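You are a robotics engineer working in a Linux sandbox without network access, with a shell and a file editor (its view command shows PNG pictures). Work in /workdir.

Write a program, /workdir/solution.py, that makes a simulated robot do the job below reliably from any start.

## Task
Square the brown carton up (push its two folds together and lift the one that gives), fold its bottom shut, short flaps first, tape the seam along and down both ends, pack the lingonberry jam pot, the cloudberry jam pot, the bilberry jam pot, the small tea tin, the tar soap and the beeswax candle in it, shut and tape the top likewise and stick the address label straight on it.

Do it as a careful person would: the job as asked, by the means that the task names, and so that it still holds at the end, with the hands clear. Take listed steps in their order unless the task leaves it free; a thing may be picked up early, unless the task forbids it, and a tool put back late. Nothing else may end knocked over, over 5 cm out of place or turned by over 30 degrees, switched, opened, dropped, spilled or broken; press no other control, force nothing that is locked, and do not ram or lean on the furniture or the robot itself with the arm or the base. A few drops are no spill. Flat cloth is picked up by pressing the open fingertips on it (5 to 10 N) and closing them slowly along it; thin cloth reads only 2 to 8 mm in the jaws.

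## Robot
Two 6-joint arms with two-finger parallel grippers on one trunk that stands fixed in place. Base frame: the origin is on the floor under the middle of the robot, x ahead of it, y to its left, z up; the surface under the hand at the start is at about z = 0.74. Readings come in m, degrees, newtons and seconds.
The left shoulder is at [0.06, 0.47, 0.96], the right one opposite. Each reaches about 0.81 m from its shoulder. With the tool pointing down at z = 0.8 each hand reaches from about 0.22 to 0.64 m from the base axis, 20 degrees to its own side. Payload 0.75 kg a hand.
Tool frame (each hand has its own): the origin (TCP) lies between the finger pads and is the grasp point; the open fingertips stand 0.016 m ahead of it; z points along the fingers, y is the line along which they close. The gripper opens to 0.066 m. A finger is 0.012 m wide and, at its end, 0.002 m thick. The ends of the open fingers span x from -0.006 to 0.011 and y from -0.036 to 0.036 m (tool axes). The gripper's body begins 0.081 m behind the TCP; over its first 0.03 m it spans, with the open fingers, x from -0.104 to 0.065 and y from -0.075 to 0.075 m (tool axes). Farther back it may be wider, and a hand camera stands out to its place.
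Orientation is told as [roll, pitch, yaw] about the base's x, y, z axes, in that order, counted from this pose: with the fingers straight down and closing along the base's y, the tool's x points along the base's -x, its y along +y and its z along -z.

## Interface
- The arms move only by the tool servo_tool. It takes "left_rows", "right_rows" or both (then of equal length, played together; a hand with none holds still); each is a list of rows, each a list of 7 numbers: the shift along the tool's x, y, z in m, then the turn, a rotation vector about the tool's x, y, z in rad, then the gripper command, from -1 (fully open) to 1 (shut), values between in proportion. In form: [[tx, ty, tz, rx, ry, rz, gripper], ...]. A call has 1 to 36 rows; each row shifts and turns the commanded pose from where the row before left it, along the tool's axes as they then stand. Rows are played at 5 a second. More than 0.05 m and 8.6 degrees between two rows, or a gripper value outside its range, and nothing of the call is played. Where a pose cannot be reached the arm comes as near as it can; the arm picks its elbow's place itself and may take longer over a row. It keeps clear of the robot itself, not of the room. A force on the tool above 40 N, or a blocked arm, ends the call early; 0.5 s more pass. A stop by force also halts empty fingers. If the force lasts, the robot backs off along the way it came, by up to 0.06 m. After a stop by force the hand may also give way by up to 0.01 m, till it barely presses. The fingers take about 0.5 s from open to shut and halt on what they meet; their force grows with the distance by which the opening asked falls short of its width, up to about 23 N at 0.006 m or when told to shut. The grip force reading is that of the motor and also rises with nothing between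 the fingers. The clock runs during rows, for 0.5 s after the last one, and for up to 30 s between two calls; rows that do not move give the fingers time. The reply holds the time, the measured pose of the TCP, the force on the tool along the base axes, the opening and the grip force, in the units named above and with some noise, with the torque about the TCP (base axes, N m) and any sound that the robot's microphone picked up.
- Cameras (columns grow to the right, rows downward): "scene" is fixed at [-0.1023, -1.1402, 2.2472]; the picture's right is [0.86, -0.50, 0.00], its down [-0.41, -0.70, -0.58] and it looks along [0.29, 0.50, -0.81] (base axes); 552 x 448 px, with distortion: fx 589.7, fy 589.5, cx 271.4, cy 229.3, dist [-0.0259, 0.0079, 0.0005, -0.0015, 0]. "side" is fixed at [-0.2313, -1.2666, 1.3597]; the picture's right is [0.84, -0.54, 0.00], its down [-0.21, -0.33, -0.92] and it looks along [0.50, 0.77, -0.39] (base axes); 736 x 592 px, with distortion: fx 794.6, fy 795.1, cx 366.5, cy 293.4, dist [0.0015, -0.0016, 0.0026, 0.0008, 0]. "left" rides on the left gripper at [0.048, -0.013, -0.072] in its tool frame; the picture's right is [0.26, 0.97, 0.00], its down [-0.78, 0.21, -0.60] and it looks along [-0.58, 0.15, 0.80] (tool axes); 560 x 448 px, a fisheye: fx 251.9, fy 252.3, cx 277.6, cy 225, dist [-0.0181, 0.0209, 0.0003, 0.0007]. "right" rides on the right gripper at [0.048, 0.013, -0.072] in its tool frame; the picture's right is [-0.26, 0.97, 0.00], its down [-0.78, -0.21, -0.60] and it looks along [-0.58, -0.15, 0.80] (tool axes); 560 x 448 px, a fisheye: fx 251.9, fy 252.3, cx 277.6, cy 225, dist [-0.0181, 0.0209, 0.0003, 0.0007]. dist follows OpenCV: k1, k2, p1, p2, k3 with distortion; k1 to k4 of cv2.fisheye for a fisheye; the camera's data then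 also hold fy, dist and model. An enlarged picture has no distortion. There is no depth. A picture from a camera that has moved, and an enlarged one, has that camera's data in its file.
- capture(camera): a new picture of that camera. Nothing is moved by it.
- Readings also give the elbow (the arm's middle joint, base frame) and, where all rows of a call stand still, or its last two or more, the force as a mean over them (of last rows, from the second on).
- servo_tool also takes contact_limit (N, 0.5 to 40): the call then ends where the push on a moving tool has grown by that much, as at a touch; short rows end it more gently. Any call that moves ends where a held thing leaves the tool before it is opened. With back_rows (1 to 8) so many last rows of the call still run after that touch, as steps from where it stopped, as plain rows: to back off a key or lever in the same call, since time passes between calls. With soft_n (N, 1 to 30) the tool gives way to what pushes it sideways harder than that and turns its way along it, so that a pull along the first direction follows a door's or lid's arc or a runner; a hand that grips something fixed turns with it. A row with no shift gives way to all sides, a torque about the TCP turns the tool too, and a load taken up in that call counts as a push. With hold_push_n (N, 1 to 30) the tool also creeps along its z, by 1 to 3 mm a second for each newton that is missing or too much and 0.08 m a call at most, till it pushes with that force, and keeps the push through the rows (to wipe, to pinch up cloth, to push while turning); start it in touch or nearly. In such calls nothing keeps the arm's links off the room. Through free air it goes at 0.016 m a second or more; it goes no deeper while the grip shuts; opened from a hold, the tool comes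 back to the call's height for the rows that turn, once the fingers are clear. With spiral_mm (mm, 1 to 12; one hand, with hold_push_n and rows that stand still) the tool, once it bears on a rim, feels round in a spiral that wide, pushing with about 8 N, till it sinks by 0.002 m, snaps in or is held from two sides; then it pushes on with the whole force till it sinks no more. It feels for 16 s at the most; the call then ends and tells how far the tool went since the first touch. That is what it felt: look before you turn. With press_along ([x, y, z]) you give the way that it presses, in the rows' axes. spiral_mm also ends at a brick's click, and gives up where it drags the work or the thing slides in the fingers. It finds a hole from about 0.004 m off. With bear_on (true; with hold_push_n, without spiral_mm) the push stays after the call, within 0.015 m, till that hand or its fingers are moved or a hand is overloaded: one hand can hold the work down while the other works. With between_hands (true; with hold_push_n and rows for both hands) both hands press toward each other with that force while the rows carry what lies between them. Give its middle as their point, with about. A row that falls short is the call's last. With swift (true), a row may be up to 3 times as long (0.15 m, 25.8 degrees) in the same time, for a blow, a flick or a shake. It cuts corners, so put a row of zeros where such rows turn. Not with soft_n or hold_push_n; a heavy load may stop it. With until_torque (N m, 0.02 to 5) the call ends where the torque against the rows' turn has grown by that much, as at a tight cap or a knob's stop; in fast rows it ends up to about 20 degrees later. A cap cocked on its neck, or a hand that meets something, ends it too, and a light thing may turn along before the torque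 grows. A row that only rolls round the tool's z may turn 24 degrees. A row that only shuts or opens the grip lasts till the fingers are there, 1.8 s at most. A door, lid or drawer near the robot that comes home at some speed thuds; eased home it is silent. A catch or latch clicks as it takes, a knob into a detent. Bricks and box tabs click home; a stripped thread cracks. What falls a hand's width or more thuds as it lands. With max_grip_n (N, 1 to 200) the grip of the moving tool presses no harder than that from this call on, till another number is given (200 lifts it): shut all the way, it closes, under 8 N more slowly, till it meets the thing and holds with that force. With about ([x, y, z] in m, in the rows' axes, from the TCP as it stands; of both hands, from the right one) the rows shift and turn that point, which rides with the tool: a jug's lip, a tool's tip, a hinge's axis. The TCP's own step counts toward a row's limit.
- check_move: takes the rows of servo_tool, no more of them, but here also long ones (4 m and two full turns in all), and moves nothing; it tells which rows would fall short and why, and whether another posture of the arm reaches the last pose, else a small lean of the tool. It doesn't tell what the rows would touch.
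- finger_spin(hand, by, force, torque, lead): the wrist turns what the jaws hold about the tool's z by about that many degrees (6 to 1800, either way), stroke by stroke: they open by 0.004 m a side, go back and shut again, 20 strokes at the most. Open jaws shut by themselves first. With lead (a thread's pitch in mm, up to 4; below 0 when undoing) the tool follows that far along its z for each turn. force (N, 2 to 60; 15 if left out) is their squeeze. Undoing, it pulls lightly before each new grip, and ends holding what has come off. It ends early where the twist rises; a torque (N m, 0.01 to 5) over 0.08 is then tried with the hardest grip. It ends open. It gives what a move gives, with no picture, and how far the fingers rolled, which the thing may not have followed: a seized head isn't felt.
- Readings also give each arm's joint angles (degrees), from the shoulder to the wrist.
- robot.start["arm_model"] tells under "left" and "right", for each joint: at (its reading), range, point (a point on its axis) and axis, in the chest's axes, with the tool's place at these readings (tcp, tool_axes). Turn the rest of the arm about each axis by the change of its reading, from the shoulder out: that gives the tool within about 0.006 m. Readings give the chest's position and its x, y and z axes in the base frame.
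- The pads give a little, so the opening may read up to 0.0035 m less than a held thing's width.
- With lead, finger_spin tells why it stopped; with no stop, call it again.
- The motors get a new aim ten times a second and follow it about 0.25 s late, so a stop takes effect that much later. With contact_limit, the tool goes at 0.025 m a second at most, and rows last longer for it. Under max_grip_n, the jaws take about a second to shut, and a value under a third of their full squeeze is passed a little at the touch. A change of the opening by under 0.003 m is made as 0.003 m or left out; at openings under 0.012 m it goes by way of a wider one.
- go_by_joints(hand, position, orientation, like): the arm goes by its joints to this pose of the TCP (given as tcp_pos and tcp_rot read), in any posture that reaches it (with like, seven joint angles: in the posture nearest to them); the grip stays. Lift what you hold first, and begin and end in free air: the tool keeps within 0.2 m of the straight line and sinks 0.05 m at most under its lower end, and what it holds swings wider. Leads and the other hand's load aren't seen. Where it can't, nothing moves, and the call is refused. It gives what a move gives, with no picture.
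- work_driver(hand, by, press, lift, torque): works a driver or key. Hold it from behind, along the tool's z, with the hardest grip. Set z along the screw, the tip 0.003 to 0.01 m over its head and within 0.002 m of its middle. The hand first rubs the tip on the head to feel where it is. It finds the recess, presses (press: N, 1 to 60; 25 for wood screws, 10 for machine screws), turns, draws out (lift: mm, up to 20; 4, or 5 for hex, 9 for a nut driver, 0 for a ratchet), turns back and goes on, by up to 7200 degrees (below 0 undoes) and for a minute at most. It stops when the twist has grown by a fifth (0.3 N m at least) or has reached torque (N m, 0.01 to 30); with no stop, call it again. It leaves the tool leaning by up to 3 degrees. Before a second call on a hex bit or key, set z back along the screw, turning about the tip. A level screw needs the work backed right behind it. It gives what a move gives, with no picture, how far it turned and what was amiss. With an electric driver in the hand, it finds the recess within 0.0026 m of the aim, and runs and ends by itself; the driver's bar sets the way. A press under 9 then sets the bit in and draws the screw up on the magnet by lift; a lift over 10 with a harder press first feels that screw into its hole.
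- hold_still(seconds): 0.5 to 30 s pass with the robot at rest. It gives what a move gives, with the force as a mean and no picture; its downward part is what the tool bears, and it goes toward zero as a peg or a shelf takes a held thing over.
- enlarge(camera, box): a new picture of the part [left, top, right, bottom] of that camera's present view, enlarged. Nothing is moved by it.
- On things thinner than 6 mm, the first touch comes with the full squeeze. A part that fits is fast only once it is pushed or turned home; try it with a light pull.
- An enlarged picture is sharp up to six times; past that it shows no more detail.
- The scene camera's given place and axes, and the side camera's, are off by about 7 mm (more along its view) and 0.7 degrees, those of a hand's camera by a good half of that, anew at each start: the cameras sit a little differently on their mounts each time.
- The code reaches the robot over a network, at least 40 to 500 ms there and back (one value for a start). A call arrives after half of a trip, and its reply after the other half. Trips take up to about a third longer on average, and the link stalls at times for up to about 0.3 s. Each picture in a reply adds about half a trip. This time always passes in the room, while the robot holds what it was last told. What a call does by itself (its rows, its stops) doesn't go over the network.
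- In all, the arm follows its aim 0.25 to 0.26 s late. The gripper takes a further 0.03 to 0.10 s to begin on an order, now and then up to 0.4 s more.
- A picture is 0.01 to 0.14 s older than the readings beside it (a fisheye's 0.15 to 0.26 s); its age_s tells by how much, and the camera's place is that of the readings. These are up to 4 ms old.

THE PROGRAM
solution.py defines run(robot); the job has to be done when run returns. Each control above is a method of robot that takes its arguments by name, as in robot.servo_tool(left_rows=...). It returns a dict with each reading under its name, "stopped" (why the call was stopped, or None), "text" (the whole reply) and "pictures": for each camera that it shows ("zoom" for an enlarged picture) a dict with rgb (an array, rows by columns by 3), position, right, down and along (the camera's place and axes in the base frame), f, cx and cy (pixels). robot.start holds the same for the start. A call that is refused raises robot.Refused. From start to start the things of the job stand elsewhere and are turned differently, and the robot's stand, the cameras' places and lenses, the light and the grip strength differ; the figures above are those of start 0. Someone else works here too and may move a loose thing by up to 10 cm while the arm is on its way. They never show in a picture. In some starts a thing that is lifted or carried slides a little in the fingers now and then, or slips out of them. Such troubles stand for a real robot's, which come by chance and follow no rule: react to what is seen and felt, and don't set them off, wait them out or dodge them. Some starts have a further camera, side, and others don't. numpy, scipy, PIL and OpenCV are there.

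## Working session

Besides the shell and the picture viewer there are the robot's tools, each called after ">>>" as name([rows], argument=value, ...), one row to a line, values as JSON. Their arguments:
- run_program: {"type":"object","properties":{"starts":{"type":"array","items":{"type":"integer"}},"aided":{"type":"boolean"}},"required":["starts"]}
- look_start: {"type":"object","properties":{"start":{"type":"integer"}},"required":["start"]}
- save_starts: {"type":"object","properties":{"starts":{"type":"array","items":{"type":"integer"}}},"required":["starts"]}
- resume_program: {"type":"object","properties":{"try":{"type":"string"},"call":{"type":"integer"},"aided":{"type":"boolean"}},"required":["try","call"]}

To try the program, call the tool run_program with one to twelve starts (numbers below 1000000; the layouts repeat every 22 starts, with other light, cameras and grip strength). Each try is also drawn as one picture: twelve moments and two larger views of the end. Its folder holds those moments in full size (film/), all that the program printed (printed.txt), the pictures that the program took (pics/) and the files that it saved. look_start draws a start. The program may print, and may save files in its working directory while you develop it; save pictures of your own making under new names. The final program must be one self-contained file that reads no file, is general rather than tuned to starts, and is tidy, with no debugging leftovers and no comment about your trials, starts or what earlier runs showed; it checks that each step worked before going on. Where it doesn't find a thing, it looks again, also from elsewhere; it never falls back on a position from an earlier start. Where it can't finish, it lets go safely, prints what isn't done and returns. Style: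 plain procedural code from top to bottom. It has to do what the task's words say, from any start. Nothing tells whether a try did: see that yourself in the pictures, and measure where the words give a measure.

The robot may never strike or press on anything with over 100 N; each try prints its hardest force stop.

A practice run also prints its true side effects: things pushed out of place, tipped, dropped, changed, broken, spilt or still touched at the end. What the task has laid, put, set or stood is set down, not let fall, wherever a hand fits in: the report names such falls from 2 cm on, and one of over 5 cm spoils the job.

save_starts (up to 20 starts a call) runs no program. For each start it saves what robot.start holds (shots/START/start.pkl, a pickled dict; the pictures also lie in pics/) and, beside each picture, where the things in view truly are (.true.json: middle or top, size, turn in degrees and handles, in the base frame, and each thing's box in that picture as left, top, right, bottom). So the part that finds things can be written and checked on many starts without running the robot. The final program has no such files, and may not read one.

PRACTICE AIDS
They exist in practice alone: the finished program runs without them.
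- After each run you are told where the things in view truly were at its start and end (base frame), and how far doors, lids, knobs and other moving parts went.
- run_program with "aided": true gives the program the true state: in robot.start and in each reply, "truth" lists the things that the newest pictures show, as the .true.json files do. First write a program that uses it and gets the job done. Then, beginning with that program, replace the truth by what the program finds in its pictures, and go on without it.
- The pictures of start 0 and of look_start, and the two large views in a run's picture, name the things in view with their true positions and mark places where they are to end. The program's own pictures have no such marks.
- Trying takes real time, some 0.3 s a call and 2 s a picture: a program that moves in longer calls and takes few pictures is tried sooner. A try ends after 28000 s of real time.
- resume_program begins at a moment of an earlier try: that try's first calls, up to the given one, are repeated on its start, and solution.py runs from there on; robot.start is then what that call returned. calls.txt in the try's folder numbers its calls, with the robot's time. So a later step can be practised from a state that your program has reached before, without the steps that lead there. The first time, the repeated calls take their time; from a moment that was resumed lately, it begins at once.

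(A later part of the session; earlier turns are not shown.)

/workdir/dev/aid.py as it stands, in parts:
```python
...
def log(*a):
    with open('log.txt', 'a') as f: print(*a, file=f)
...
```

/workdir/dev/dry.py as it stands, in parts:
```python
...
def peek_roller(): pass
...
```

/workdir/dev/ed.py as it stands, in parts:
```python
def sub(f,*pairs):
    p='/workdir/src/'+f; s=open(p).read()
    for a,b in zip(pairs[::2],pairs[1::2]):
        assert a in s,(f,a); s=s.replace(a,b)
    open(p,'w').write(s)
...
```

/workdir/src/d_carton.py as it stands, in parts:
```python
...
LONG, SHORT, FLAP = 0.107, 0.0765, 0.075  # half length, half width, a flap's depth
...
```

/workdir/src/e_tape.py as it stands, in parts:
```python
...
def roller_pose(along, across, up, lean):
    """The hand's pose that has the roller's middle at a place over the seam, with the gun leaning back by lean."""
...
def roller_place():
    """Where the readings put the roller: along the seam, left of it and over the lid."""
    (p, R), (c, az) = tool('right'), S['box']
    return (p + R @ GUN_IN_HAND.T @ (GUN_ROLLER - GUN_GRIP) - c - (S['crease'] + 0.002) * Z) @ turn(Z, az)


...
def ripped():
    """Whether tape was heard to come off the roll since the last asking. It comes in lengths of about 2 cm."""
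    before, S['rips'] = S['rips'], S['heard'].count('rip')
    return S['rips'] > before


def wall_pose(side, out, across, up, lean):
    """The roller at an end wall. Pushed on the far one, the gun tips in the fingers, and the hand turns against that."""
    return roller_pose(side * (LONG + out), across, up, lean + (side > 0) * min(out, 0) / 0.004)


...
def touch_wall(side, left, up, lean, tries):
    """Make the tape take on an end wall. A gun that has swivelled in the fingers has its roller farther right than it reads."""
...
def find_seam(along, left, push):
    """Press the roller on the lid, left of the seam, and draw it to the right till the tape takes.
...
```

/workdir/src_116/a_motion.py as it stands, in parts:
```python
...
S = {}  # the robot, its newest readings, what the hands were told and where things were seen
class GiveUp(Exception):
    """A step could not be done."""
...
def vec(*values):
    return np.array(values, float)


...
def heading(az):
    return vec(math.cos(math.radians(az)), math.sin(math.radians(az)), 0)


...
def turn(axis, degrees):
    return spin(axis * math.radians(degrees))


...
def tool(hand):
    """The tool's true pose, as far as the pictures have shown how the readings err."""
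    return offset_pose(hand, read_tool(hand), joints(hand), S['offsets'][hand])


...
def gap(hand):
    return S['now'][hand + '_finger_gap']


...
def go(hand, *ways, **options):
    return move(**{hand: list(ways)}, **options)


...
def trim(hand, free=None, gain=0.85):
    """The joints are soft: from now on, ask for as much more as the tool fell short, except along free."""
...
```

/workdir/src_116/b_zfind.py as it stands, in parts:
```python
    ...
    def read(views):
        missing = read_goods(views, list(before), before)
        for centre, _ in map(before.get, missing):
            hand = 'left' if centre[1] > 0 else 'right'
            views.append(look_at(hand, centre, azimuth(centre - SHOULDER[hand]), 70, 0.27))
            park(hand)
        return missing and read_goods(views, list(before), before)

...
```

```bash
cd /workdir && wc -l src/*.py && cat src/e_tape.py
```

```text
   324 src/a_motion.py
   315 src/b_see.py
   356 src/b_zfind.py
   415 src/c_goods.py
   497 src/d_carton.py
   298 src/e_tape.py
    90 src/f_flip.py
   157 src/g_label.py
    41 src/z_run.py
  2493 total
# ---------------------------------------------------------------- taping

GUN_GRIP, GUN_ROLLER = vec(-0.054, -0.0175, -0.008), vec(0.1455, -0.0535, -0.031)  # in the gun's axes, from its middle
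GUN_HEIGHT = 0.029
GUN_IN_HAND = pointing(0, 52, 180)  # the gun swivels in the fingers till its handle rests on the gripper


def gun_grasp(pitch, twist=0):
    middle, az = S['gun']
    return middle + GUN_HEIGHT * Z + turn(Z, az) @ GUN_GRIP, pointing(az + twist, pitch, 180)


def easiest_gun_path(pitch):
    """The way down to the gun's handle, turned as little as the wrist allows."""
    grips = [gun_grasp(pitch, twist) for twist in (0, -2, 2, -4, 4, -6, 6, -8, 8)]
    paths = [[in_reach('right', raised(grip, 0.16)), raised(grip, 0.08), grip] for grip in grips]
    return max(paths, key=lambda path: min(best_posture('right', path)[0], 1))


def holding_gun():
    return S['grip']['right'] == SHUT and 0.014 < gap('right') < 0.03


def gun_has_slid():
    """A handle that has slid through the fingers looks narrower to the hand's camera. The gun then hangs askew."""
    view = look('right')
    width = np.median((view['tint'][120:200, 200:420, 0] > 0.8).sum(axis=1)) / view['f']
    log('   handle', width)
    return width < 0.255


def take_gun():
    """Bring the gun beside the box. Should it slip, it is taken anew, and later put back where it lay first."""
    home = None
    for attempt in range(7):
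        path = easiest_gun_path(85)
        travel('right', (*path[0], OPEN), *path[1:])
        if not still_there('right', 'gun'):
            continue
        home, grasp = home or S['gun'], easiest_gun_path(85)[2]
        go('right', raised(grasp, 0.05))
        trim('right')
        if go('right', grasp, speed=0.08):
            set_grip('right', SHUT, rest=5)
        if holding_gun() and go('right', in_reach('right', raised(grasp, 0.1)), speed=0.05, rest=0):
            go('right', in_reach('right', raised(grasp, 0.24), 0.565), speed=0.1)
        if not holding_gun():
            go('right', (*in_reach('right', raised(grasp, 0.16)), OPEN), rest=5)
            continue
        S['gun'], S['cant'] = home, 0
        swing_gun(roller_pose(0.06, -0.2, 0.08, 10))
        S['gun in hand'] = holding_gun()
        if S['gun in hand']:
            if attempt > 2 or not gun_has_slid():
                return
            put_gun_back()
    raise GiveUp('the tape gun could not be taken')


def swing_gun(pose):
    """Carry the gun to a pose by turning the wrist's joints evenly, which keeps the gun hanging."""
    for _ in range(3):
        start, q0 = S['aim']['right'], joints('right')
        q1 = min(postures('right', *pose[:2])[1], key=lambda q: abs(q[4] - q0[4]))
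        w0, w1 = (p - WRIST_TO_TCP * R[:, 2] for p, R, *_ in (start, pose))
        ways = []
        for s in np.linspace(0.1, 0.9, 9):
            w, q = w0 + s * (w1 - w0), q0 + s * (q1 - q0)
            R = pose_of('right', np.r_[postures('right', w - WRIST_TO_TCP * Z, STRAIGHT_DOWN)[1][0][:3], q[3:]])[1]
            ways.append((w + WRIST_TO_TCP * R[:, 2], R))
        if go('right', *ways, pose, speed=0.15, rate=32):
            return
    raise GiveUp('the tape gun could not be carried')


def put_gun_back():
    path = easiest_gun_path(75)
    swing_gun(in_reach('right', raised(path[2], 0.22), 0.565))
    go('right', path[1], speed=0.08)
    trim('right', free=Z)
    go('right', raised(path[2], 0.01), speed=0.05)
    set_grip('right', OPEN)
    lift_off('right', 0.15)
    S['gun in hand'] = False


def roller_pose(along, across, up, lean):
    """The hand's pose that has the roller's middle at a place over the seam, with the gun leaning back by lean."""
    c, az = S['box']
    e, f = axes_of(az)
    x, y = sloping(e, lean - 90), sloping(e, lean)
    G = turn(e, S['cant']) @ np.c_[x, y, np.cross(x, y)]
    roller = c + along * e + across * f + (S['crease'] + 0.002 + up) * Z
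    return roller + G @ (GUN_GRIP - GUN_ROLLER), G @ GUN_IN_HAND


def roller_place():
    """Where the readings put the roller: along the seam, left of it and over the lid."""
    (p, R), (c, az) = tool('right'), S['box']
    return (p + R @ GUN_IN_HAND.T @ (GUN_ROLLER - GUN_GRIP) - c - (S['crease'] + 0.002) * Z) @ turn(Z, az)


def settle_gun(pose, times=2, speed=0.05):
    for _ in range(times):
        if go('right', pose, speed=speed, rate=20):
            trim('right')


def ripped():
    """Whether tape was heard to come off the roll since the last asking. It comes in lengths of about 2 cm."""
    before, S['rips'] = S['rips'], S['heard'].count('rip')
    return S['rips'] > before


def wall_pose(side, out, across, up, lean):
    """The roller at an end wall. Pushed on the far one, the gun tips in the fingers, and the hand turns against that."""
    return roller_pose(side * (LONG + out), across, up, lean + (side > 0) * min(out, 0) / 0.004)


def press_on_wall(side, left, up, lean, steps):
    """Push the roller against an end wall, left of the seam, and draw it to the right till the tape takes.

    The gun gives in the fingers, so the push goes on till the hand lags enough. Gives the place to go on from."""
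    e, lags, touched = heading(S['box'][1]), [], 0
    settle_gun(wall_pose(side, 0.036, left, up, lean))
    free_bias = S['bias']['right'].copy()
    peek_roller()
    ripped()
    for out in np.arange(0.024, -0.06, -0.005):
        stopped = not go('right', wall_pose(side, out, left, up, lean), speed=0.03)
        if ripped():
            return out, left - 0.002, up
        lags.append(side * (tool('right')[0] - S['aim']['right'][0]) @ e)
        touched += bool(touched or lags[-1] > min(lags) + 0.0035)
        if stopped or (touched > steps and lags[-1] > min(lags) + 0.014) or (not touched and out < -0.022):
            break
        trim('right', free=e, gain=0.6)
    peek_roller()
    for across in left - 0.007 * np.arange(1, 7) if touched and not stopped else ():
        stopped = not go('right', wall_pose(side, out, across, up, lean), speed=0.03)
        if ripped():
            return out, across - 0.008, up
        if stopped:
            break
        S['bias']['right'][2] += 0.8 * (up - roller_place()[2])
    peek_roller()
    S['bias']['right'] = free_bias
    go('right', wall_pose(side, 0.04, roller_place()[1], up, lean), speed=0.05)
    return None


def touch_wall(side, left, up, lean, tries):
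    """Make the tape take on an end wall. A gun that has swivelled in the fingers has its roller farther right than it reads."""
    for farther, onward, steps in ((0, 0, 5), (0.032, 0, 6), (0.06, 0, 6), (0.004, 0.008, 7), (0.036, 0.008, 7),
                                   (0.004, 0.02, 7), (0.05, 0.02, 7))[:tries]:
        place = holding_gun() and press_on_wall(side, left + farther, up + side * onward, lean, steps)
        peek_roller()
        log('wall', side, bool(place), lean, farther)
        if place:
            return place
    return None


def tape_wall(side, left, up, lean):
    """Lay a tail of the tape: up the far wall or down the near one. Tells whether it took all the way."""
    place = touch_wall(side, left, up, lean, 7)
    if not place:
        raise GiveUp('the tape does not take on an end wall')
    (out, across, up), lengths = place, 0
    last = -0.004 if side > 0 else up - 0.037
    for height in np.arange(up + side * 0.006, last, side * 0.006):
        if not go('right', wall_pose(side, out - 0.003 - 0.2 * max(height - up, 0), across, height, lean), speed=0.03):
            break
        if ripped():
            lengths += 1
            peek_roller()
            if lengths > 1 or abs(last - height) < 0.022:
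                return True
        trim('right', free=heading(S['box'][1]), gain=0.6)
    peek_roller()
    return bool(side < 0 and lengths or touch_wall(side, across + 0.012, last - side * 0.011, lean, 2))


def find_seam(along, left, push):
    """Press the roller on the lid, left of the seam, and draw it to the right till the tape takes.

    Pressed and drawn to the left, the gun would swivel in the fingers."""
    f = heading(S['box'][1] + 90)
    for onward, farther in ((0, 0), (0.005, 0.025), (0.011, 0.005), (0.011, 0.05)):
        settle_gun(roller_pose(along - onward, left + farther, 0.03, 10))
        ripped()
        press_down('right', push, 0 * Z, rest=10)
        peek_roller()
        sunk = min(roller_place()[2] - 0.008, -0.002)
        for step in range(11 if holding_gun() else 0):
            press_down('right', push, -0.005 * f)
            if ripped():
                log('   top found', step, (roller_place() * 1000).round())
                return
            if roller_place()[2] < sunk:  # it has rolled over the box's end
                along *= 0.78
                break
        let_up('right', 0.03)
    raise GiveUp('the tape does not take on the seam')


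def roll_along(to, push):
    """Roll over the lid with a steady push till the tape has taken at to, or the roller drops off the near end.

    Where the tape doesn't take, the seam is sought anew. Gives the roller's height on the lid as it reads."""
    e = heading(S['box'][1])
    for _ in range(6):
        press_down('right', push, 0 * Z, rest=6)
        along, left, level = roller_place()
        taken, track = along, [1, along]
        while along > (taken - 0.032 if taken > -0.074 else -0.135):
            press_down('right', push, -0.012 * e, speed=0.04)
            along, across, up = roller_place()
            taken, left = (along, across) if ripped() else (taken, left)
            log('   top at', (roller_place() * 1000).round())
            track.append(along)
            if taken < to or along > track[-3] - 0.008 or (along < -0.085 and up < level - 0.007):
                break
            trim('right', free=e, gain=0.4)
        if taken < max(to + 0.012, -0.074):
            return level
        peek_roller()
        let_up('right', 0.03)
        find_seam(max(taken - 0.025, -0.096), left + 0.02, push)
    raise GiveUp('the tape does not take all along the seam')


def cut_tape():
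    """Tip the gun forward on the near wall till its blade cuts, and draw it away."""
    wall, across, up = roller_place()
    for off in (0.007, 0.001, -0.005):
        go('right', *[roller_pose(wall - off - out, across, up - 0.012, lean) for lean, out in ((45, 0), (32, 0), (24, 0.002), (16, 0.001))],
           roller_pose(wall - 0.04, across, -0.03, 25), speed=0.04, rate=15)
        go('right', roller_pose(wall - 0.04, across, 0.07, 15), speed=0.06, rate=20)
        log('cut', S['heard'][-4:])
        if S['heard'].rfind('snap') > S['heard'].rfind('rip'):
            return
        go('right', roller_pose(wall - 0.04, across, up - 0.012, 45), speed=0.06, rate=20)
    raise GiveUp('the tape is not cut')


def shows_tape(height):
    """Look whether there is tape over the box's middle at that height."""
    c, az = S['box']
    view = look_at('right', c + height / 2 * Z, az + 45, 60, 0.34)
    points = c + height * Z + grid(np.arange(-0.06, 0.061, 0.01), np.arange(-0.06, 0.061, 0.005)) @ axes_of(az)
    return pixels(in_sight(view, 'orange'), project(view, points)).mean() > 0.12


def lay_strip():
    """Tape up the far wall, along the seam and down the near wall. Tells whether the strip went on whole."""
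    height = S['crease']
    S.update(heard='', rips=0, cant=0)
    lean = next(a for a in range(8, 60) if postures('right', *wall_pose(1, 0.02, 0, -0.02, a))[0] < 0.563)
    go('right', wall_pose(1, 0.02, -0.04, 0.07, lean + 8))
    settle_gun(wall_pose(1, 0.036, 0.008, 0.04, lean + 6), times=1, speed=0.1)
    far = tape_wall(1, 0.008, -0.053, lean)
    wall, across, _ = roller_place()
    log('wall at', wall - LONG, across)
    go('right', roller_pose(wall + 0.012, across, 0.004, 15), roller_pose(wall + 0.006, across, 0.034, 12), speed=0.04, rate=15)
    find_seam(0.082, across + 0.008, 4)
    peek_roller()
    roll_along(0.028, 4)
    move_hold(height, -0.04, -0.052)
    level = roll_along(-0.103, 3)
    peek_roller()
    across = roller_place()[1]
    let_up('right', 0.055)
    move_hold(height, -0.015, 0.005)
    go('right', roller_pose(-0.125, across, 0.04, 10), speed=0.05)
    S['cant'] = -8  # keeps the wrist from straightening during the cut
    settle_gun(wall_pose(-1, 0.036, across + 0.012, 0.03, 61), times=1)
    near = tape_wall(-1, across + 0.012, 1.3 * np.clip(level, 0.002, 0.02) - 0.036, 61)
    cut_tape()
    log('strip', far, near, S['heard'].count('snap'))
    return far and near and S['heard'].count('snap') == 1


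def tape_seam():
    """Tape the flaps while the left hand keeps them down. A strip with a gap gets another over it."""
    height = S['crease']
    take_gun()
    if not lay_strip():
        go('right', roller_pose(-0.05, -0.2, 0.07, 10))
        move_hold(height, -0.065, 0.02)
        lay_strip()
    let_up('left', 0.08)
    shift('left', 0.05 * Z + 0.1 * heading(S['box'][1] + 90))
    go('right', roller_pose(-0.05, -0.2, 0.07, 10))
    put_gun_back()
    find_box(**ALL_SHUT)
    if max(S['flaps']['left'], S['flaps']['right']) < 65 or not shows_tape(height):
        raise GiveUp('the tape does not hold the flaps down')
```

```bash
cd /workdir && grep -n "def x_far3" -A75 dev/exp.py
```

```text
193:def x_far3():
194-    e=heading(S['box'][1]); take_gun(); S.update(heard='',rips=0,cant=0)
195-    lean = next(a for a in range(8, 60) if postures('right', *wall_pose(1, 0.02, 0, -0.02, a))[0] < 0.563)
196-    go('right', roller_pose(LONG + 0.02, -0.04, 0.07, lean+8))
197-    settle_gun(roller_pose(LONG + 0.036, 0.008, 0.04, lean+6), times=1, speed=0.1)
198-    def pose(out,left,up,comp,skew):
199-        p0=roller_pose(LONG+out,left,up,lean)[0]; p,R=roller_pose(LONG+out,left,up,lean+comp*min(out,0)/0.004); p[2]=p0[2]
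200-        return p,turn(Z,skew)@R
201-    settle_gun(pose(0.036,0.008,-0.045,0,0)); err=vec(0,0,0)
202-    def measure():
203-        peek_roller(); r=true_roller(); return (r[0]+vec(0,0,.012)-roller_place()) if r and abs(r[3])<40 else err
204-    err=measure()
205-    for comp,z,skew in ((1,-.048,0),(1,-.01,0),(0,-.048,0),(0,-.01,0),(1,-.048,-9),(0,-.01,-9),(.5,-.056,0),(.5,-.03,0)):
206-        left,up=0.003-err[1],z-err[2]
207-        settle_gun(pose(0.036,left,up,0,skew)); ripped(); got=None; lags=[]
208-        for out in np.arange(0.024,-0.06,-0.005):
209-            ok=go('right',pose(out,left,up,comp,skew),speed=0.03)
210-            lags.append((tool('right')[0]-S['aim']['right'][0])@e)
211-            if ripped(): got=True; break
212-            if not ok or lags[-1]>min(lags)+0.019: break
213-            trim('right', free=e, gain=0.6)
214-        log('VAR',comp,round(z*1000),skew,got,'out',round(out*1000),'lag',round((lags[-1]-min(lags))*1000) if ok else 'R','gap',round(gap('right')*1000,1)); err=measure()
215-        S['bias']['right']*=0.5; go('right',pose(0.036,left,up,0,skew),speed=0.05)
```

```bash
cd /workdir && sed -n '/^def ripped/,/^def find_seam/p' src_116/e_tape.py; sed -n '/^def tape_seam/,$p' src_116/e_tape.py
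```

```text
def ripped():
    """How often tape was heard to come off the roll since the last asking."""
    count, S['heard'] = S['heard'].count('rip'), ''
    return count


def press_on_wall(side, left, up, lean, steps):
    """Push the roller against an end wall, left of the seam, and draw it to the right till the tape takes.

    The gun gives in the fingers, so the push goes on for some steps after the hand has begun to lag."""
    e, lags, touched = heading(S['box'][1]), [], 0
    settle_gun(roller_pose(side * (LONG + 0.036), left, up, lean))
    free_bias = S['bias']['right'].copy()
    peek_roller()
    ripped()
    for along in side * np.arange(LONG + 0.024, LONG - 0.05, -0.005):
        stopped = not go('right', roller_pose(along, left, up, lean), speed=0.03)
        if ripped():
            return True
        lags.append(side * (tool('right')[0] - S['aim']['right'][0]) @ e)
        touched += bool(touched or lags[-1] > min(lags) + 0.0035)
        if stopped or touched > steps or (not touched and side * along < LONG - 0.022):
            break
        trim('right', free=e, gain=0.6)
    peek_roller()
    for across in left - 0.007 * np.arange(1, 7) if touched and not stopped else ():
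        stopped = not go('right', roller_pose(along, across, up, lean), speed=0.03)
        if ripped():
            return True
        if stopped:
            break
    peek_roller()
    S['bias']['right'] = free_bias
    go('right', roller_pose(side * (LONG + 0.04), roller_place()[1], up, lean), speed=0.05)
    return False


def tape_wall(side, left, lean):
    """A gun that has swivelled in the fingers has its roller farther right than the readings say."""
    for farther, up, steps in ((0, -0.016, 5), (0.032, -0.014, 6), (0.06, -0.016, 6), (0.004, -0.023, 7), (0.036, -0.023, 7),
                               (0.004, -0.006, 7), (0.05, -0.006, 7)):
        if not holding_gun():
            break
        taken = press_on_wall(side, left + farther, up + 0.004 * (side < 0), lean, steps)
        peek_roller()
        log('wall', side, taken, lean, farther)
        if taken:
            return
    raise GiveUp('the tape does not take on an end wall')


def find_seam(along, left, push):
def tape_seam():
    """Tape up the far wall, along the seam and down the near wall, while the left hand keeps the flaps down."""
    height, f = S['crease'], heading(S['box'][1] + 90)
    take_gun()
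    lean = next(a for a in range(8, 60) if postures('right', *roller_pose(LONG + 0.02, 0, -0.02, a))[0] < 0.563)
    go('right', roller_pose(LONG + 0.02, -0.04, 0.07, lean + 8))
    settle_gun(roller_pose(LONG + 0.036, 0.008, 0.04, lean + 6), times=1, speed=0.1)
    tape_wall(1, 0.008, lean)
    wall, across, _ = roller_place()
    log('wall at', wall - LONG, across)
    go('right', roller_pose(wall + 0.012, across, 0, 15), roller_pose(wall + 0.006, across, 0.034, 12), speed=0.04, rate=15)
    find_seam(0.082, across + 0.005, 4)
    peek_roller()
    roll_along(0.028, 4)
    peek_roller()
    move_hold(height, -0.04, -0.052)
    roll_along(-0.086, 3)
    peek_roller()
    along, across, _ = roller_place()
    let_up('right', 0.045)
    move_hold(height, -0.015, 0.005)
    go('right', roller_pose(along - 0.03, across, 0.04, 10), speed=0.05)
    S['cant'] = -8  # keeps the wrist from straightening during the cut
    settle_gun(roller_pose(-LONG - 0.036, across + 0.012, 0.03, 61), times=1)
    tape_wall(-1, across + 0.012, 61)
    cut_tape()
    let_up('left', 0.08)
    shift('left', 0.05 * Z + 0.1 * f)
    go('right', roller_pose(-0.05, -0.2, 0.07, 10))
    put_gun_back()
    find_box(**ALL_SHUT)
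    if max(S['flaps']['left'], S['flaps']['right']) < 65 or not shows_tape(height):
        raise GiveUp('the tape does not hold the flaps down')
```

```bash
cd /workdir && cat src/a_motion.py
```

```text
"""Squares up a flat carton, seals its bottom, packs it, seals its top and labels it."""
import math

import cv2
import numpy as np
from scipy.linalg import block_diag
from scipy.optimize import linear_sum_assignment
from scipy.spatial.transform import Rotation

X, Y, Z = np.eye(3)
HANDS = ('left', 'right')
OPEN, SHUT = -1.0, 1.0
TABLE = 0.74
STRAIGHT_DOWN = np.diag([-1.0, 1.0, -1.0])
SHOULDER = {'left': np.array([0.06, 0.47, 0.96]), 'right': np.array([0.06, -0.47, 0.96])}
UPPER_ARM, FOREARM, WRIST_TO_TCP = 0.3058, 0.3, 0.1997
JOINT_LOW = np.array([-175, -100, -5, -172, -100, -172])
JOINT_HIGH = np.array([175, 68, 160, 172, 122, 172])
JOINT_SIGN = {'left': np.array([-1, 1, 1, -1, 1, -1]), 'right': np.ones(6)}

S = {}  # the robot, its newest readings, what the hands were told and where things were seen


class GiveUp(Exception):
    """A step could not be done."""


# ---------------------------------------------------------------- geometry

def vec(*values):
    return np.array(values, float)


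def unit(v):
    return v / np.linalg.norm(v)


def heading(az):
    return vec(math.cos(math.radians(az)), math.sin(math.radians(az)), 0)


def axes_of(az):
    return heading(az), heading(az + 90)


def sloping(direction, degrees):
    return math.cos(math.radians(degrees)) * direction + math.sin(math.radians(degrees)) * Z


def azimuth(v):
    return float(np.degrees(np.arctan2(v[1], v[0])))


def wrap(angle, period=360):
    return (angle + period / 2) % period - period / 2


def spin(rotvec):
    return cv2.Rodrigues(np.asarray(rotvec, float))[0]


def rotvec_of(R):
    return cv2.Rodrigues(R)[0].ravel()


def turn(axis, degrees):
    return spin(axis * math.radians(degrees))


def pointing(az, pitch=90, roll=0):
    """Tool axes for fingers that point to az, pitch below level. Roll 0 has the hand's camera below them."""
    return turn(Z, az) @ turn(Y, pitch - 90) @ STRAIGHT_DOWN @ turn(Z, -roll)


def grip_for(gap):
    return float(np.clip(1 - gap / 0.033, OPEN, SHUT))


def raised(pose, by):
    return (pose[0] + by * Z, *pose[1:])


def between(a, b, steps):
    """The poses from a (left out) to b."""
    rv = rotvec_of(a[1].T @ b[1])
    return [(a[0] + (b[0] - a[0]) * k / steps, a[1] @ spin(rv * k / steps)) for k in range(1, steps + 1)]


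def steps_for(a, b, length, degrees):
    angle = np.degrees(np.linalg.norm(rotvec_of(a[1].T @ b[1])))
    return max(1, int(np.ceil(max(np.linalg.norm(b[0] - a[0]) / length, angle / degrees) - 1e-6)))


# ---------------------------------------------------------------- the arms

def postures(hand, p, R):
    """The wrist's distance from the shoulder and the two sets of joint angles that reach a pose."""
    x, y, z = (p - WRIST_TO_TCP * R[:, 2] - SHOULDER[hand]).tolist()
    reach = math.sqrt(x * x + y * y + z * z)
    m = min(max(reach, 0.05), UPPER_ARM + FOREARM - 1e-4)
    waist, rise = math.atan2(y, x), math.atan2(z, math.hypot(x, y))
    lift = rise + math.acos((UPPER_ARM ** 2 + m * m - FOREARM ** 2) / (2 * UPPER_ARM * m))
    slope = math.acos((FOREARM ** 2 + m * m - UPPER_ARM ** 2) / (2 * FOREARM * m)) - rise
    cw, sw, cs, ss = math.cos(waist), math.sin(waist), math.cos(slope), math.sin(slope)
    M = (np.array([[cw * cs, sw * cs, -ss], [-sw, cw, 0], [cw * ss, sw * ss, cs]]) @ R).tolist()
    bend, twist = math.atan2(math.hypot(M[1][2], M[2][2]), M[0][2]), math.atan2(M[1][2], -M[2][2])
    ct, st = math.cos(twist), math.sin(twist)
    roll = math.atan2(math.sin(bend) * M[0][1] + math.cos(bend) * (ct * M[2][1] - st * M[1][1]), ct * M[1][1] + st * M[2][1])
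    waist, lift, slope, twist, bend, roll = map(math.degrees, (waist, lift, slope, twist, bend, roll))
    arm = [waist, 78.8 - lift, slope + 11.2 + lift]
    return reach, np.array([arm + [twist, bend, roll], arm + [wrap(twist + 180), -bend, wrap(roll + 180)]])


def pose_of(hand, q):
    """The tool's pose at these joint angles."""
    lift = 78.8 - q[1]
    slope = q[2] - 11.2 - lift
    wrist = SHOULDER[hand] + UPPER_ARM * sloping(heading(q[0]), lift) + FOREARM * sloping(heading(q[0]), -slope)
    R = turn(Z, q[0]) @ turn(Y, slope) @ turn(X, q[3]) @ turn(Y, q[4]) @ turn(X, q[5]) @ np.c_[-Z, Y, X]
    return wrist + WRIST_TO_TCP * R[:, 2], R


def nearest_posture(hand, p, R, like):
    reach, options = postures(hand, p, R)
    changes = wrap(options - like)
    return reach, like + changes[np.abs(changes).sum(axis=1).argmin()]


def ease(reach, q):
    """How far a posture is from the joints' ends, full stretch and a straight wrist, in about degrees."""
    return min((0.6 - reach) * 500, np.minimum(q - JOINT_LOW, JOINT_HIGH - q).min(), abs(q[4]) - 9)


def in_reach(hand, pose, reach=0.585):
    """A pose, drawn toward the shoulder at its height as far as the arm's length asks."""
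    x, y, z = pose[0] - WRIST_TO_TCP * pose[1][:, 2] - SHOULDER[hand]
    excess = max(0, 1 - math.sqrt(max(reach ** 2 - z * z, 0.01)) / math.hypot(x, y))
    return (pose[0] - excess * vec(x, y, 0), *pose[1:])


def ease_along(hand, q, ways):
    """The least ease on the path through ways, for an arm that starts in posture q."""
    least = 90.0
    for a, b in zip([ways[0]] + list(ways), ways):
        for p, R in between(a, b, steps_for(a, b, 0.04, 10)):
            reach, q = nearest_posture(hand, p, R, q)
            least = min(least, ease(reach, q))
    return least


def best_posture(hand, ways):
    """The ease of a path and the posture to begin it in."""
    now = joints(hand)
    rated = [(ease_along(hand, q, ways), q) for q in postures(hand, *ways[0][:2])[1]]
    return max(rated, key=lambda r: min(r[0], 12) - 0.01 * np.abs(r[1] - now).max())


def call(name, **args):
    reply = getattr(S['robot'], name)(**args)
    if 'left_tcp_pos' in reply:
        S['now'] = reply
    S['heard'] += ' '.join(line for line in reply['text'].split('\n') if line.startswith('heard'))
    return reply


def joints(hand):
    return np.delete(np.array(S['now'][hand + '_joint angles'], float), 2) * JOINT_SIGN[hand]


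def read_tool(hand):
    R = Rotation.from_euler('xyz', S['now'][hand + '_tcp_rot'], degrees=True).as_matrix()
    return np.array(S['now'][hand + '_tcp_pos'], float), R @ STRAIGHT_DOWN


def offset_pose(hand, pose, q, offsets):
    """Where a pose that rides on the hand gets to when the arm's joints and its foot are off by offsets."""
    (p0, R0), (p1, R1) = pose_of(hand, q), pose_of(hand, q + offsets[:6])
    return p1 + R1 @ R0.T @ (pose[0] - p0) + offsets[6:9], R1 @ R0.T @ pose[1]


def tool(hand):
    """The tool's true pose, as far as the pictures have shown how the readings err."""
    return offset_pose(hand, read_tool(hand), joints(hand), S['offsets'][hand])


def as_read(hand, pose, q):
    """What the readings say when the tool truly is at a pose, in posture q."""
    return offset_pose(hand, pose, q, -S['offsets'][hand])


def gap(hand):
    return S['now'][hand + '_finger_gap']


def reset_aim(hand, aim, told):
    S['aim'][hand], S['told'][hand], S['bias'][hand] = aim, told, np.zeros(6)


def move(left=None, right=None, speed=0.15, rate=38, rest=1, **options):
    """Lead the hands through lists of (position, axes[, grip]). Tells whether they were not stopped."""
    ways = {h: w for h, w in zip(HANDS, (left, right)) if w}
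    rows, q = {h: [] for h in ways}, {h: joints(h) for h in ways}
    for i in range(max(map(len, ways.values()))):
        goals = {}
        for h, w in ways.items():
            p, R, *grip = w[min(i, len(w) - 1)]
            for pose in between(S['aim'][h], (p, R), steps_for(S['aim'][h], (p, R), 0.04, 10)):
                q[h] = nearest_posture(h, *pose, q[h])[1]
            S['aim'][h] = (p, R)
            S['grip'][h] = grip[0] if grip else S['grip'][h]
            p, R = as_read(h, (p, R), q[h])
            goals[h] = (p + S['bias'][h][:3], spin(S['bias'][h][3:]) @ R)
        steps = max(steps_for(S['told'][h], goals[h], speed / 5, rate / 5) for h in ways)
        for h in ways:
            for p, R in between(S['told'][h], goals[h], steps):
                p0, R0 = S['told'][h]
                rows[h].append([*map(float, R0.T @ (p - p0)), *map(float, rotvec_of(R0.T @ R)), S['grip'][h]])
                S['told'][h] = (p, R)
    for h in ways:
        rows[h] += [[0.0] * 6 + [S['grip'][h]]] * rest
    for i in range(0, max(map(len, rows.values())), 36):
        reply = call('servo_tool', **{h + '_rows': r[i:i + 36] for h, r in rows.items()}, **options)
        if reply['stopped'] or 'out of reach' in reply['text']:
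            for h in ways:
                reset_aim(h, tool(h), read_tool(h))
            return False
    return True


def go(hand, *ways, **options):
    return move(**{hand: list(ways)}, **options)


def shift(hand, *offsets, **options):
    """Move the aim by offsets, each counted from where it is now."""
    p, R = S['aim'][hand]
    return go(hand, *[(p + d, R) for d in offsets], **options)


def set_grip(hand, grip, rest=4):
    return go(hand, (*S['aim'][hand], grip), rest=rest)


def press_down(hand, push, offset, **options):
    """Move by an offset while the robot keeps a downward push. The aim follows as the tool creeps down."""
    p, R = S['aim'][hand]
    done = go(hand, (p + offset, R), hold_push_n=push, press_along=(R.T @ -Z).tolist(), **options)
    crept = tool(hand)[0][2] - S['aim'][hand][0][2]
    S['aim'][hand], S['told'][hand] = raised(S['aim'][hand], crept), raised(S['told'][hand], crept)
    return done


def let_up(hand, by=0.06):
    """Lift a hand that has pressed down. The robot aimed deeper than it was told, so the lag is taken anew."""
    if shift(hand, by * Z, speed=0.1):
        trim(hand, gain=1)


def trim(hand, free=None, gain=0.85):
    """The joints are soft: from now on, ask for as much more as the tool fell short, except along free."""
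    (p, R), (q, Q) = S['aim'][hand], tool(hand)
    short = p - q
    if free is not None:
        short -= free * (short @ free)
    S['bias'][hand] = S['bias'][hand] + gain * np.r_[short, rotvec_of(R @ Q.T)]


def detour(hand, goal, q):
    """By how much to rise first and to come down last, so that a move by the joints clears what stands on the table."""
    blocks, now, rated = obstacles(), S['aim'][hand], []
    wanted = min(0.05, room_for(now, blocks) - 0.008, room_for(goal, blocks) - 0.008)
    for up, down in ((0, 0), (0.06, 0), (0, 0.06), (0.06, 0.06), (0.12, 0), (0, 0.12), (0.12, 0.06), (0.06, 0.12), (0.12, 0.12), (0.2, 0.12), (0.12, 0.2)):
        ends = []
        for pose, like, by in ((now, joints(hand), up), (goal, q, down)):
            reach, options = postures(hand, *raised(pose, by)[:2])
            nearest = options[np.abs(options - like).sum(axis=1).argmin()]
            ends += [nearest] if by == 0 or ease(reach, nearest) > 0 else []
        if len(ends) == 2:
            room = min(room_for(pose_of(hand, ends[0] + s * (ends[1] - ends[0])), blocks) for s in np.linspace(0.05, 0.95, 15))
            rated.append((room, up, down))
            if room > wanted:
                break
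    return max(rated)[1:]


def swing_to(hand, pose, q):
    """Go by the joints to a pose, in the posture nearest to q. Tells whether there was a way."""
    told = as_read(hand, pose, nearest_posture(hand, *pose, q)[1])
    rpy = Rotation.from_matrix(told[1] @ STRAIGHT_DOWN).as_euler('xyz', degrees=True)
    try:
        call('go_by_joints', hand=hand, position=told[0].tolist(), orientation=rpy.tolist(),
             like=np.insert(q * JOINT_SIGN[hand], 2, 0).tolist())
    except S['robot'].Refused:
        return False
    reset_aim(hand, pose, told)
    return True


def travel(hand, *ways):
    """Go through free air to the first of ways, in the posture that suits all of them."""
    q = best_posture(hand, ways)[1]
    up, down = detour(hand, ways[0][:2], q) if 'goods' in S else (0, 0)
    if up:
        shift(hand, up * Z, rest=0)
    if len(ways[0]) > 2 and ways[0][2] != S['grip'][hand]:
        set_grip(hand, ways[0][2], rest=0)
    goal = raised(ways[0], down)[:2]
    if not swing_to(hand, goal, q):
        start, options = joints(hand), postures(hand, *goal)[1]
        end = options[np.abs(options - q).sum(axis=1).argmin()]
        for part in (start + s * (end - start) for s in (1 / 3, 2 / 3, 1)):
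            part[4] = math.copysign(max(abs(part[4]), 8), part[4])
            if not swing_to(hand, pose_of(hand, part), part):
                raise GiveUp(f'the {hand} arm finds no way')
    if down:
        go(hand, ways[0])


def begin(robot):
    S.update(robot=robot, now=robot.start, heard='', aim={}, told={}, bias={}, grip={h: OPEN for h in HANDS},
             offsets={h: np.zeros(15) for h in HANDS}, doubt=first_doubt(), tone=dict.fromkeys(HANDS, TABLE_TONE),
             flaps=dict(ALL_OPEN))
    for hand in HANDS:
        reset_aim(hand, tool(hand), read_tool(hand))
```

```bash
cd /workdir && for r in runs/122_start*; do echo == $r; grep -E "VAR|roller" $r/log.txt | cut -c1-170 | head -20; done
```

```text
== runs/122_start106
VAR 1 -48 0 None out -56 lag 11 gap 25.1
VAR 1 -10 0 True out -16 lag 1 gap 22.0
VAR 0 -48 0 None out -56 lag 17 gap 23.6
VAR 0 -10 0 True out -36 lag 12 gap 22.4
VAR 1 -48 -9 None out -56 lag 11 gap 24.7
VAR 0 -10 -9 True out -46 lag 13 gap 22.4
VAR 0.5 -56 0 None out -56 lag 16 gap 22.8
VAR 0.5 -30 0 True out -41 lag 10 gap 22.0
== runs/122_start110
VAR 1 -48 0 None out -56 lag 9 gap 25.5
VAR 1 -10 0 True out -21 lag 2 gap 22.1
VAR 0 -48 0 True out -46 lag 9 gap 22.5
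VAR 0 -10 0 True out -46 lag 12 gap 22.3
VAR 1 -48 -9 True out -36 lag 7 gap 22.3
VAR 0 -10 -9 True out -46 lag 11 gap 22.1
VAR 0.5 -56 0 None out -56 lag 11 gap 23.5
VAR 0.5 -30 0 True out -46 lag 8 gap 22.1
== runs/122_start119
VAR 1 -48 0 True out -16 lag 6 gap 21.6
VAR 1 -10 0 True out -16 lag 4 gap 21.6
VAR 0 -48 0 True out -16 lag 12 gap 21.6
VAR 0 -10 0 True out -21 lag 11 gap 21.6
VAR 1 -48 -9 True out -11 lag 4 gap 21.6
VAR 0 -10 -9 True out -16 lag 11 gap 21.6
VAR 0.5 -56 0 None out -56 lag 17 gap 24.6
VAR 0.5 -30 0 True out -16 lag 9 gap 21.6
== runs/122_start121
VAR 1 -48 0 None out -56 lag 11 gap 24.3
VAR 1 -10 0 True out -21 lag 4 gap 21.9
VAR 0 -48 0 None out -56 lag 20 gap 23.7
VAR 0 -10 0 True out -26 lag 13 gap 21.8
VAR 1 -48 -9 True out -16 lag 4 gap 22.1
VAR 0 -10 -9 True out -26 lag 11 gap 21.8
VAR 0.5 -56 0 None out -56 lag 18 gap 23.4
VAR 0.5 -30 0 True out -31 lag 10 gap 22.4
== runs/122_start129
VAR 1 -48 0 True out -11 lag 6 gap 21.8
VAR 1 -10 0 True out -11 lag 6 gap 21.8
VAR 0 -48 0 True out -16 lag 12 gap 21.8
VAR 0 -10 0 True out -16 lag 12 gap 21.6
VAR 1 -48 -9 True out -16 lag 6 gap 21.8
VAR 0 -10 -9 True out -21 lag 10 gap 21.8
VAR 0.5 -56 0 None out -56 lag 19 gap 23.8
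VAR 0.5 -30 0 True out -36 lag 10 gap 22.3
```

```bash
cd /workdir && cat > /tmp/e1.py <<'EOF'
exec(open('/workdir/dev/ed.py').read())
sub('e_tape.py', '''    """The roller at an end wall. Pushed on the far one, the gun tips in the fingers, and the hand turns against that."""
    return roller_pose(side * (LONG + out), across, up, lean + (side > 0) * min(out, 0) / 0.004)
''', '''    """The roller at an end wall. Pushed on the far one, the gun tips and swivels in the fingers, and the hand turns against that."""
    pose = roller_pose(side * (LONG + out), across, up, lean)
    p, R = roller_pose(LONG + out, across, up, lean + min(out, 0) / 0.004)
    return pose if side < 0 else (vec(*p[:2], pose[0][2]), turn(Z, -9) @ R)
''')
sub('e_tape.py', '''    The gun gives in the fingers, so the push goes on till the hand lags enough. Gives the place to go on from."""''',
'''    The gun gives, so the push goes on till the hand lags or the handle pries at the fingers. Gives the place to go on from."""''')
sub('e_tape.py', '''    free_bias = S['bias']['right'].copy()
''', '''    free_bias, free_gap = S['bias']['right'].copy(), gap('right')
''')
sub('e_tape.py', '''        touched += bool(touched or lags[-1] > min(lags) + 0.0035)
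        if stopped or (touched > steps and lags[-1] > min(lags) + 0.014) or (not touched and out < -0.022):
            break
''', '''        pried = gap('right') > free_gap + 0.0007
        touched += bool(touched or pried or lags[-1] > min(lags) + 0.0035)
        if stopped or pried or (touched > steps and lags[-1] > min(lags) + 0.014) or (not touched and out < -0.028 - side * 0.006):
            break
''')
sub('e_tape.py', '''0.8 * (up - roller_place()[2])''', '''0.8 * (S['aim']['right'][0] - tool('right')[0])[2]''')
s=open('src/e_tape.py').read()
a=s.index('def tape_wall('); b=s.index('def find_seam(')
s=s[:a]+'''def roll_on_wall(side, place, to, lean, wanted):
    """Roll up or down an end wall till so many lengths of tape have come. Gives their count and the place reached."""
    (out, across, up), lengths = place, 0
    for height in np.linspace(up, to, math.ceil(abs(to - up) / 0.005) + 1)[1:]:
        place = out, across, height
        if not go('right', wall_pose(side, out - 0.004 - 0.15 * max(height - up, 0), across, height, lean), speed=0.03):
            break
        lengths += ripped()
        log('   wall roll', round(height * 1000), lengths, round(gap('right') * 1000, 1))
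        if lengths == wanted:
            break
        trim('right', free=heading(S['box'][1]), gain=0.6)
    peek_roller()
    return lengths, place


def tape_wall(side, left, up, lean):
    """Lay a tail of the tape, about 5 cm long: up the far wall or down the near one. Tells whether it took all the way."""
    place = touch_wall(side, left, up, lean, 7)
    if not place:
        raise GiveUp('the tape does not take on an end wall')
    if side < 0:
        lengths, place = roll_on_wall(side, place, place[2] - 0.037, lean, 2)
        return bool(lengths or touch_wall(side, place[1] + 0.012, place[2] + 0.011, lean, 2))
    _, place = roll_on_wall(side, place, -0.052, lean, 1)
    lengths, place = roll_on_wall(side, place, -0.004, lean, 2)
    return bool(lengths == 2 or touch_wall(side, place[1] + 0.012, -0.014, lean, 2))


'''+s[b:]
s=s.replace("tape_wall(1, 0.008, -0.053, lean)","tape_wall(1, 0.008, -0.036, lean)")
open('src/e_tape.py','w').write(s)
EOF
python3 /tmp/e1.py; cat src/z_run.py; sed -n '/^def fold_short/,/^def hold_lid/p' src/d_carton.py | head -5; grep -n "^def " src/d_carton.py
```

```text
# ---------------------------------------------------------------- the job

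def let_go():
    """Take the hands off the work, put the gun back and park them."""
    for hand in HANDS:
        if tool(hand)[0][2] < 1:
            if not (hand == 'right' and S.get('gun in hand')):
                set_grip(hand, OPEN)
            lift_off(hand, 0.12)
    if S.get('gun in hand') and holding_gun():
        go('right', roller_pose(-0.05, -0.2, 0.07, 10))
        put_gun_back()
    for hand in HANDS:
        park(hand)


def shut_top():
    S['box place'] = S['top place']
    park('left')
    splay_flaps(['left', 'right'])  # so that the short ones pass between them
    find_box()
    shut_flaps()


def run(robot):
    begin(robot)
    steps = [('finding the things', survey), ('making room', clear_work_area), ('squaring the carton up', square_up),
             ('standing it up', stand_up), ('folding its bottom shut', shut_flaps), ('taping its bottom', tape_seam),
             ('turning it over', turn_over), ('packing it', pack), ('folding its top shut', shut_top),
             ('taping its top', tape_seam), ('labelling it', stick_label)]
    try:
        while steps:
            steps[0][1]()
            del steps[0]
        print('The box is packed, taped and labelled.')
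    except (GiveUp, robot.Refused) as trouble:
        print(f'Stopped: {trouble}. Not done: ' + ', '.join(name for name, _ in steps) + '.')
    try:
        let_go()
    except (GiveUp, robot.Refused) as trouble:
        print(f'The hands could not be parked: {trouble}.')
9:def tip_at(point, R, grip=OPEN):
13:def tip(hand):
18:def lift_off(hand, by=0.1):
22:def feel(hand, pose, direction, first, last):
35:def touch_down(hand, pose):
42:def edge_pushes():
65:def misplacement(middle, az):
71:def room_map(blocks):
77:def push_outcomes(middle, az, loose, firm):
91:def push_path(middle, az, k, blocks):
102:def best_push(middle, az):
129:def place_carton():
157:def pop_open(height):
197:def fold_pose(O, az, angle, squeeze):
205:def fold_over():
246:def square_up():
265:def lift_tube(c, box_az):
287:def stand_up():
303:def on_flap(crease, inward, angle, r):
308:def far_flap_pose(crease, inward, angle, lift):
315:def near_flap_pose(crease, inward, angle, lift):
323:def short_flaps_pose(height, along, up, pitch):
331:def long_flap_pose(crease, inward, angle, lift, over, yaw=0):
339:def lid_pose(height, along, over, lift):
346:def hold_lid(height, along, over):
351:def move_hold(height, along, over):
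357:def splay_flaps(names):
374:def short_crease(height, end):
380:def crease_short_flap(height, end):
394:def left_flap_path(c, az, height):
402:def press_left_flap(height):
416:def begin_left_flap(height):
439:def crease_left_flap(height):
446:def fold_long_flaps(height):
466:def short_flaps_caught():
470:def catch_short_flaps(height):
484:def shut_flaps():
```

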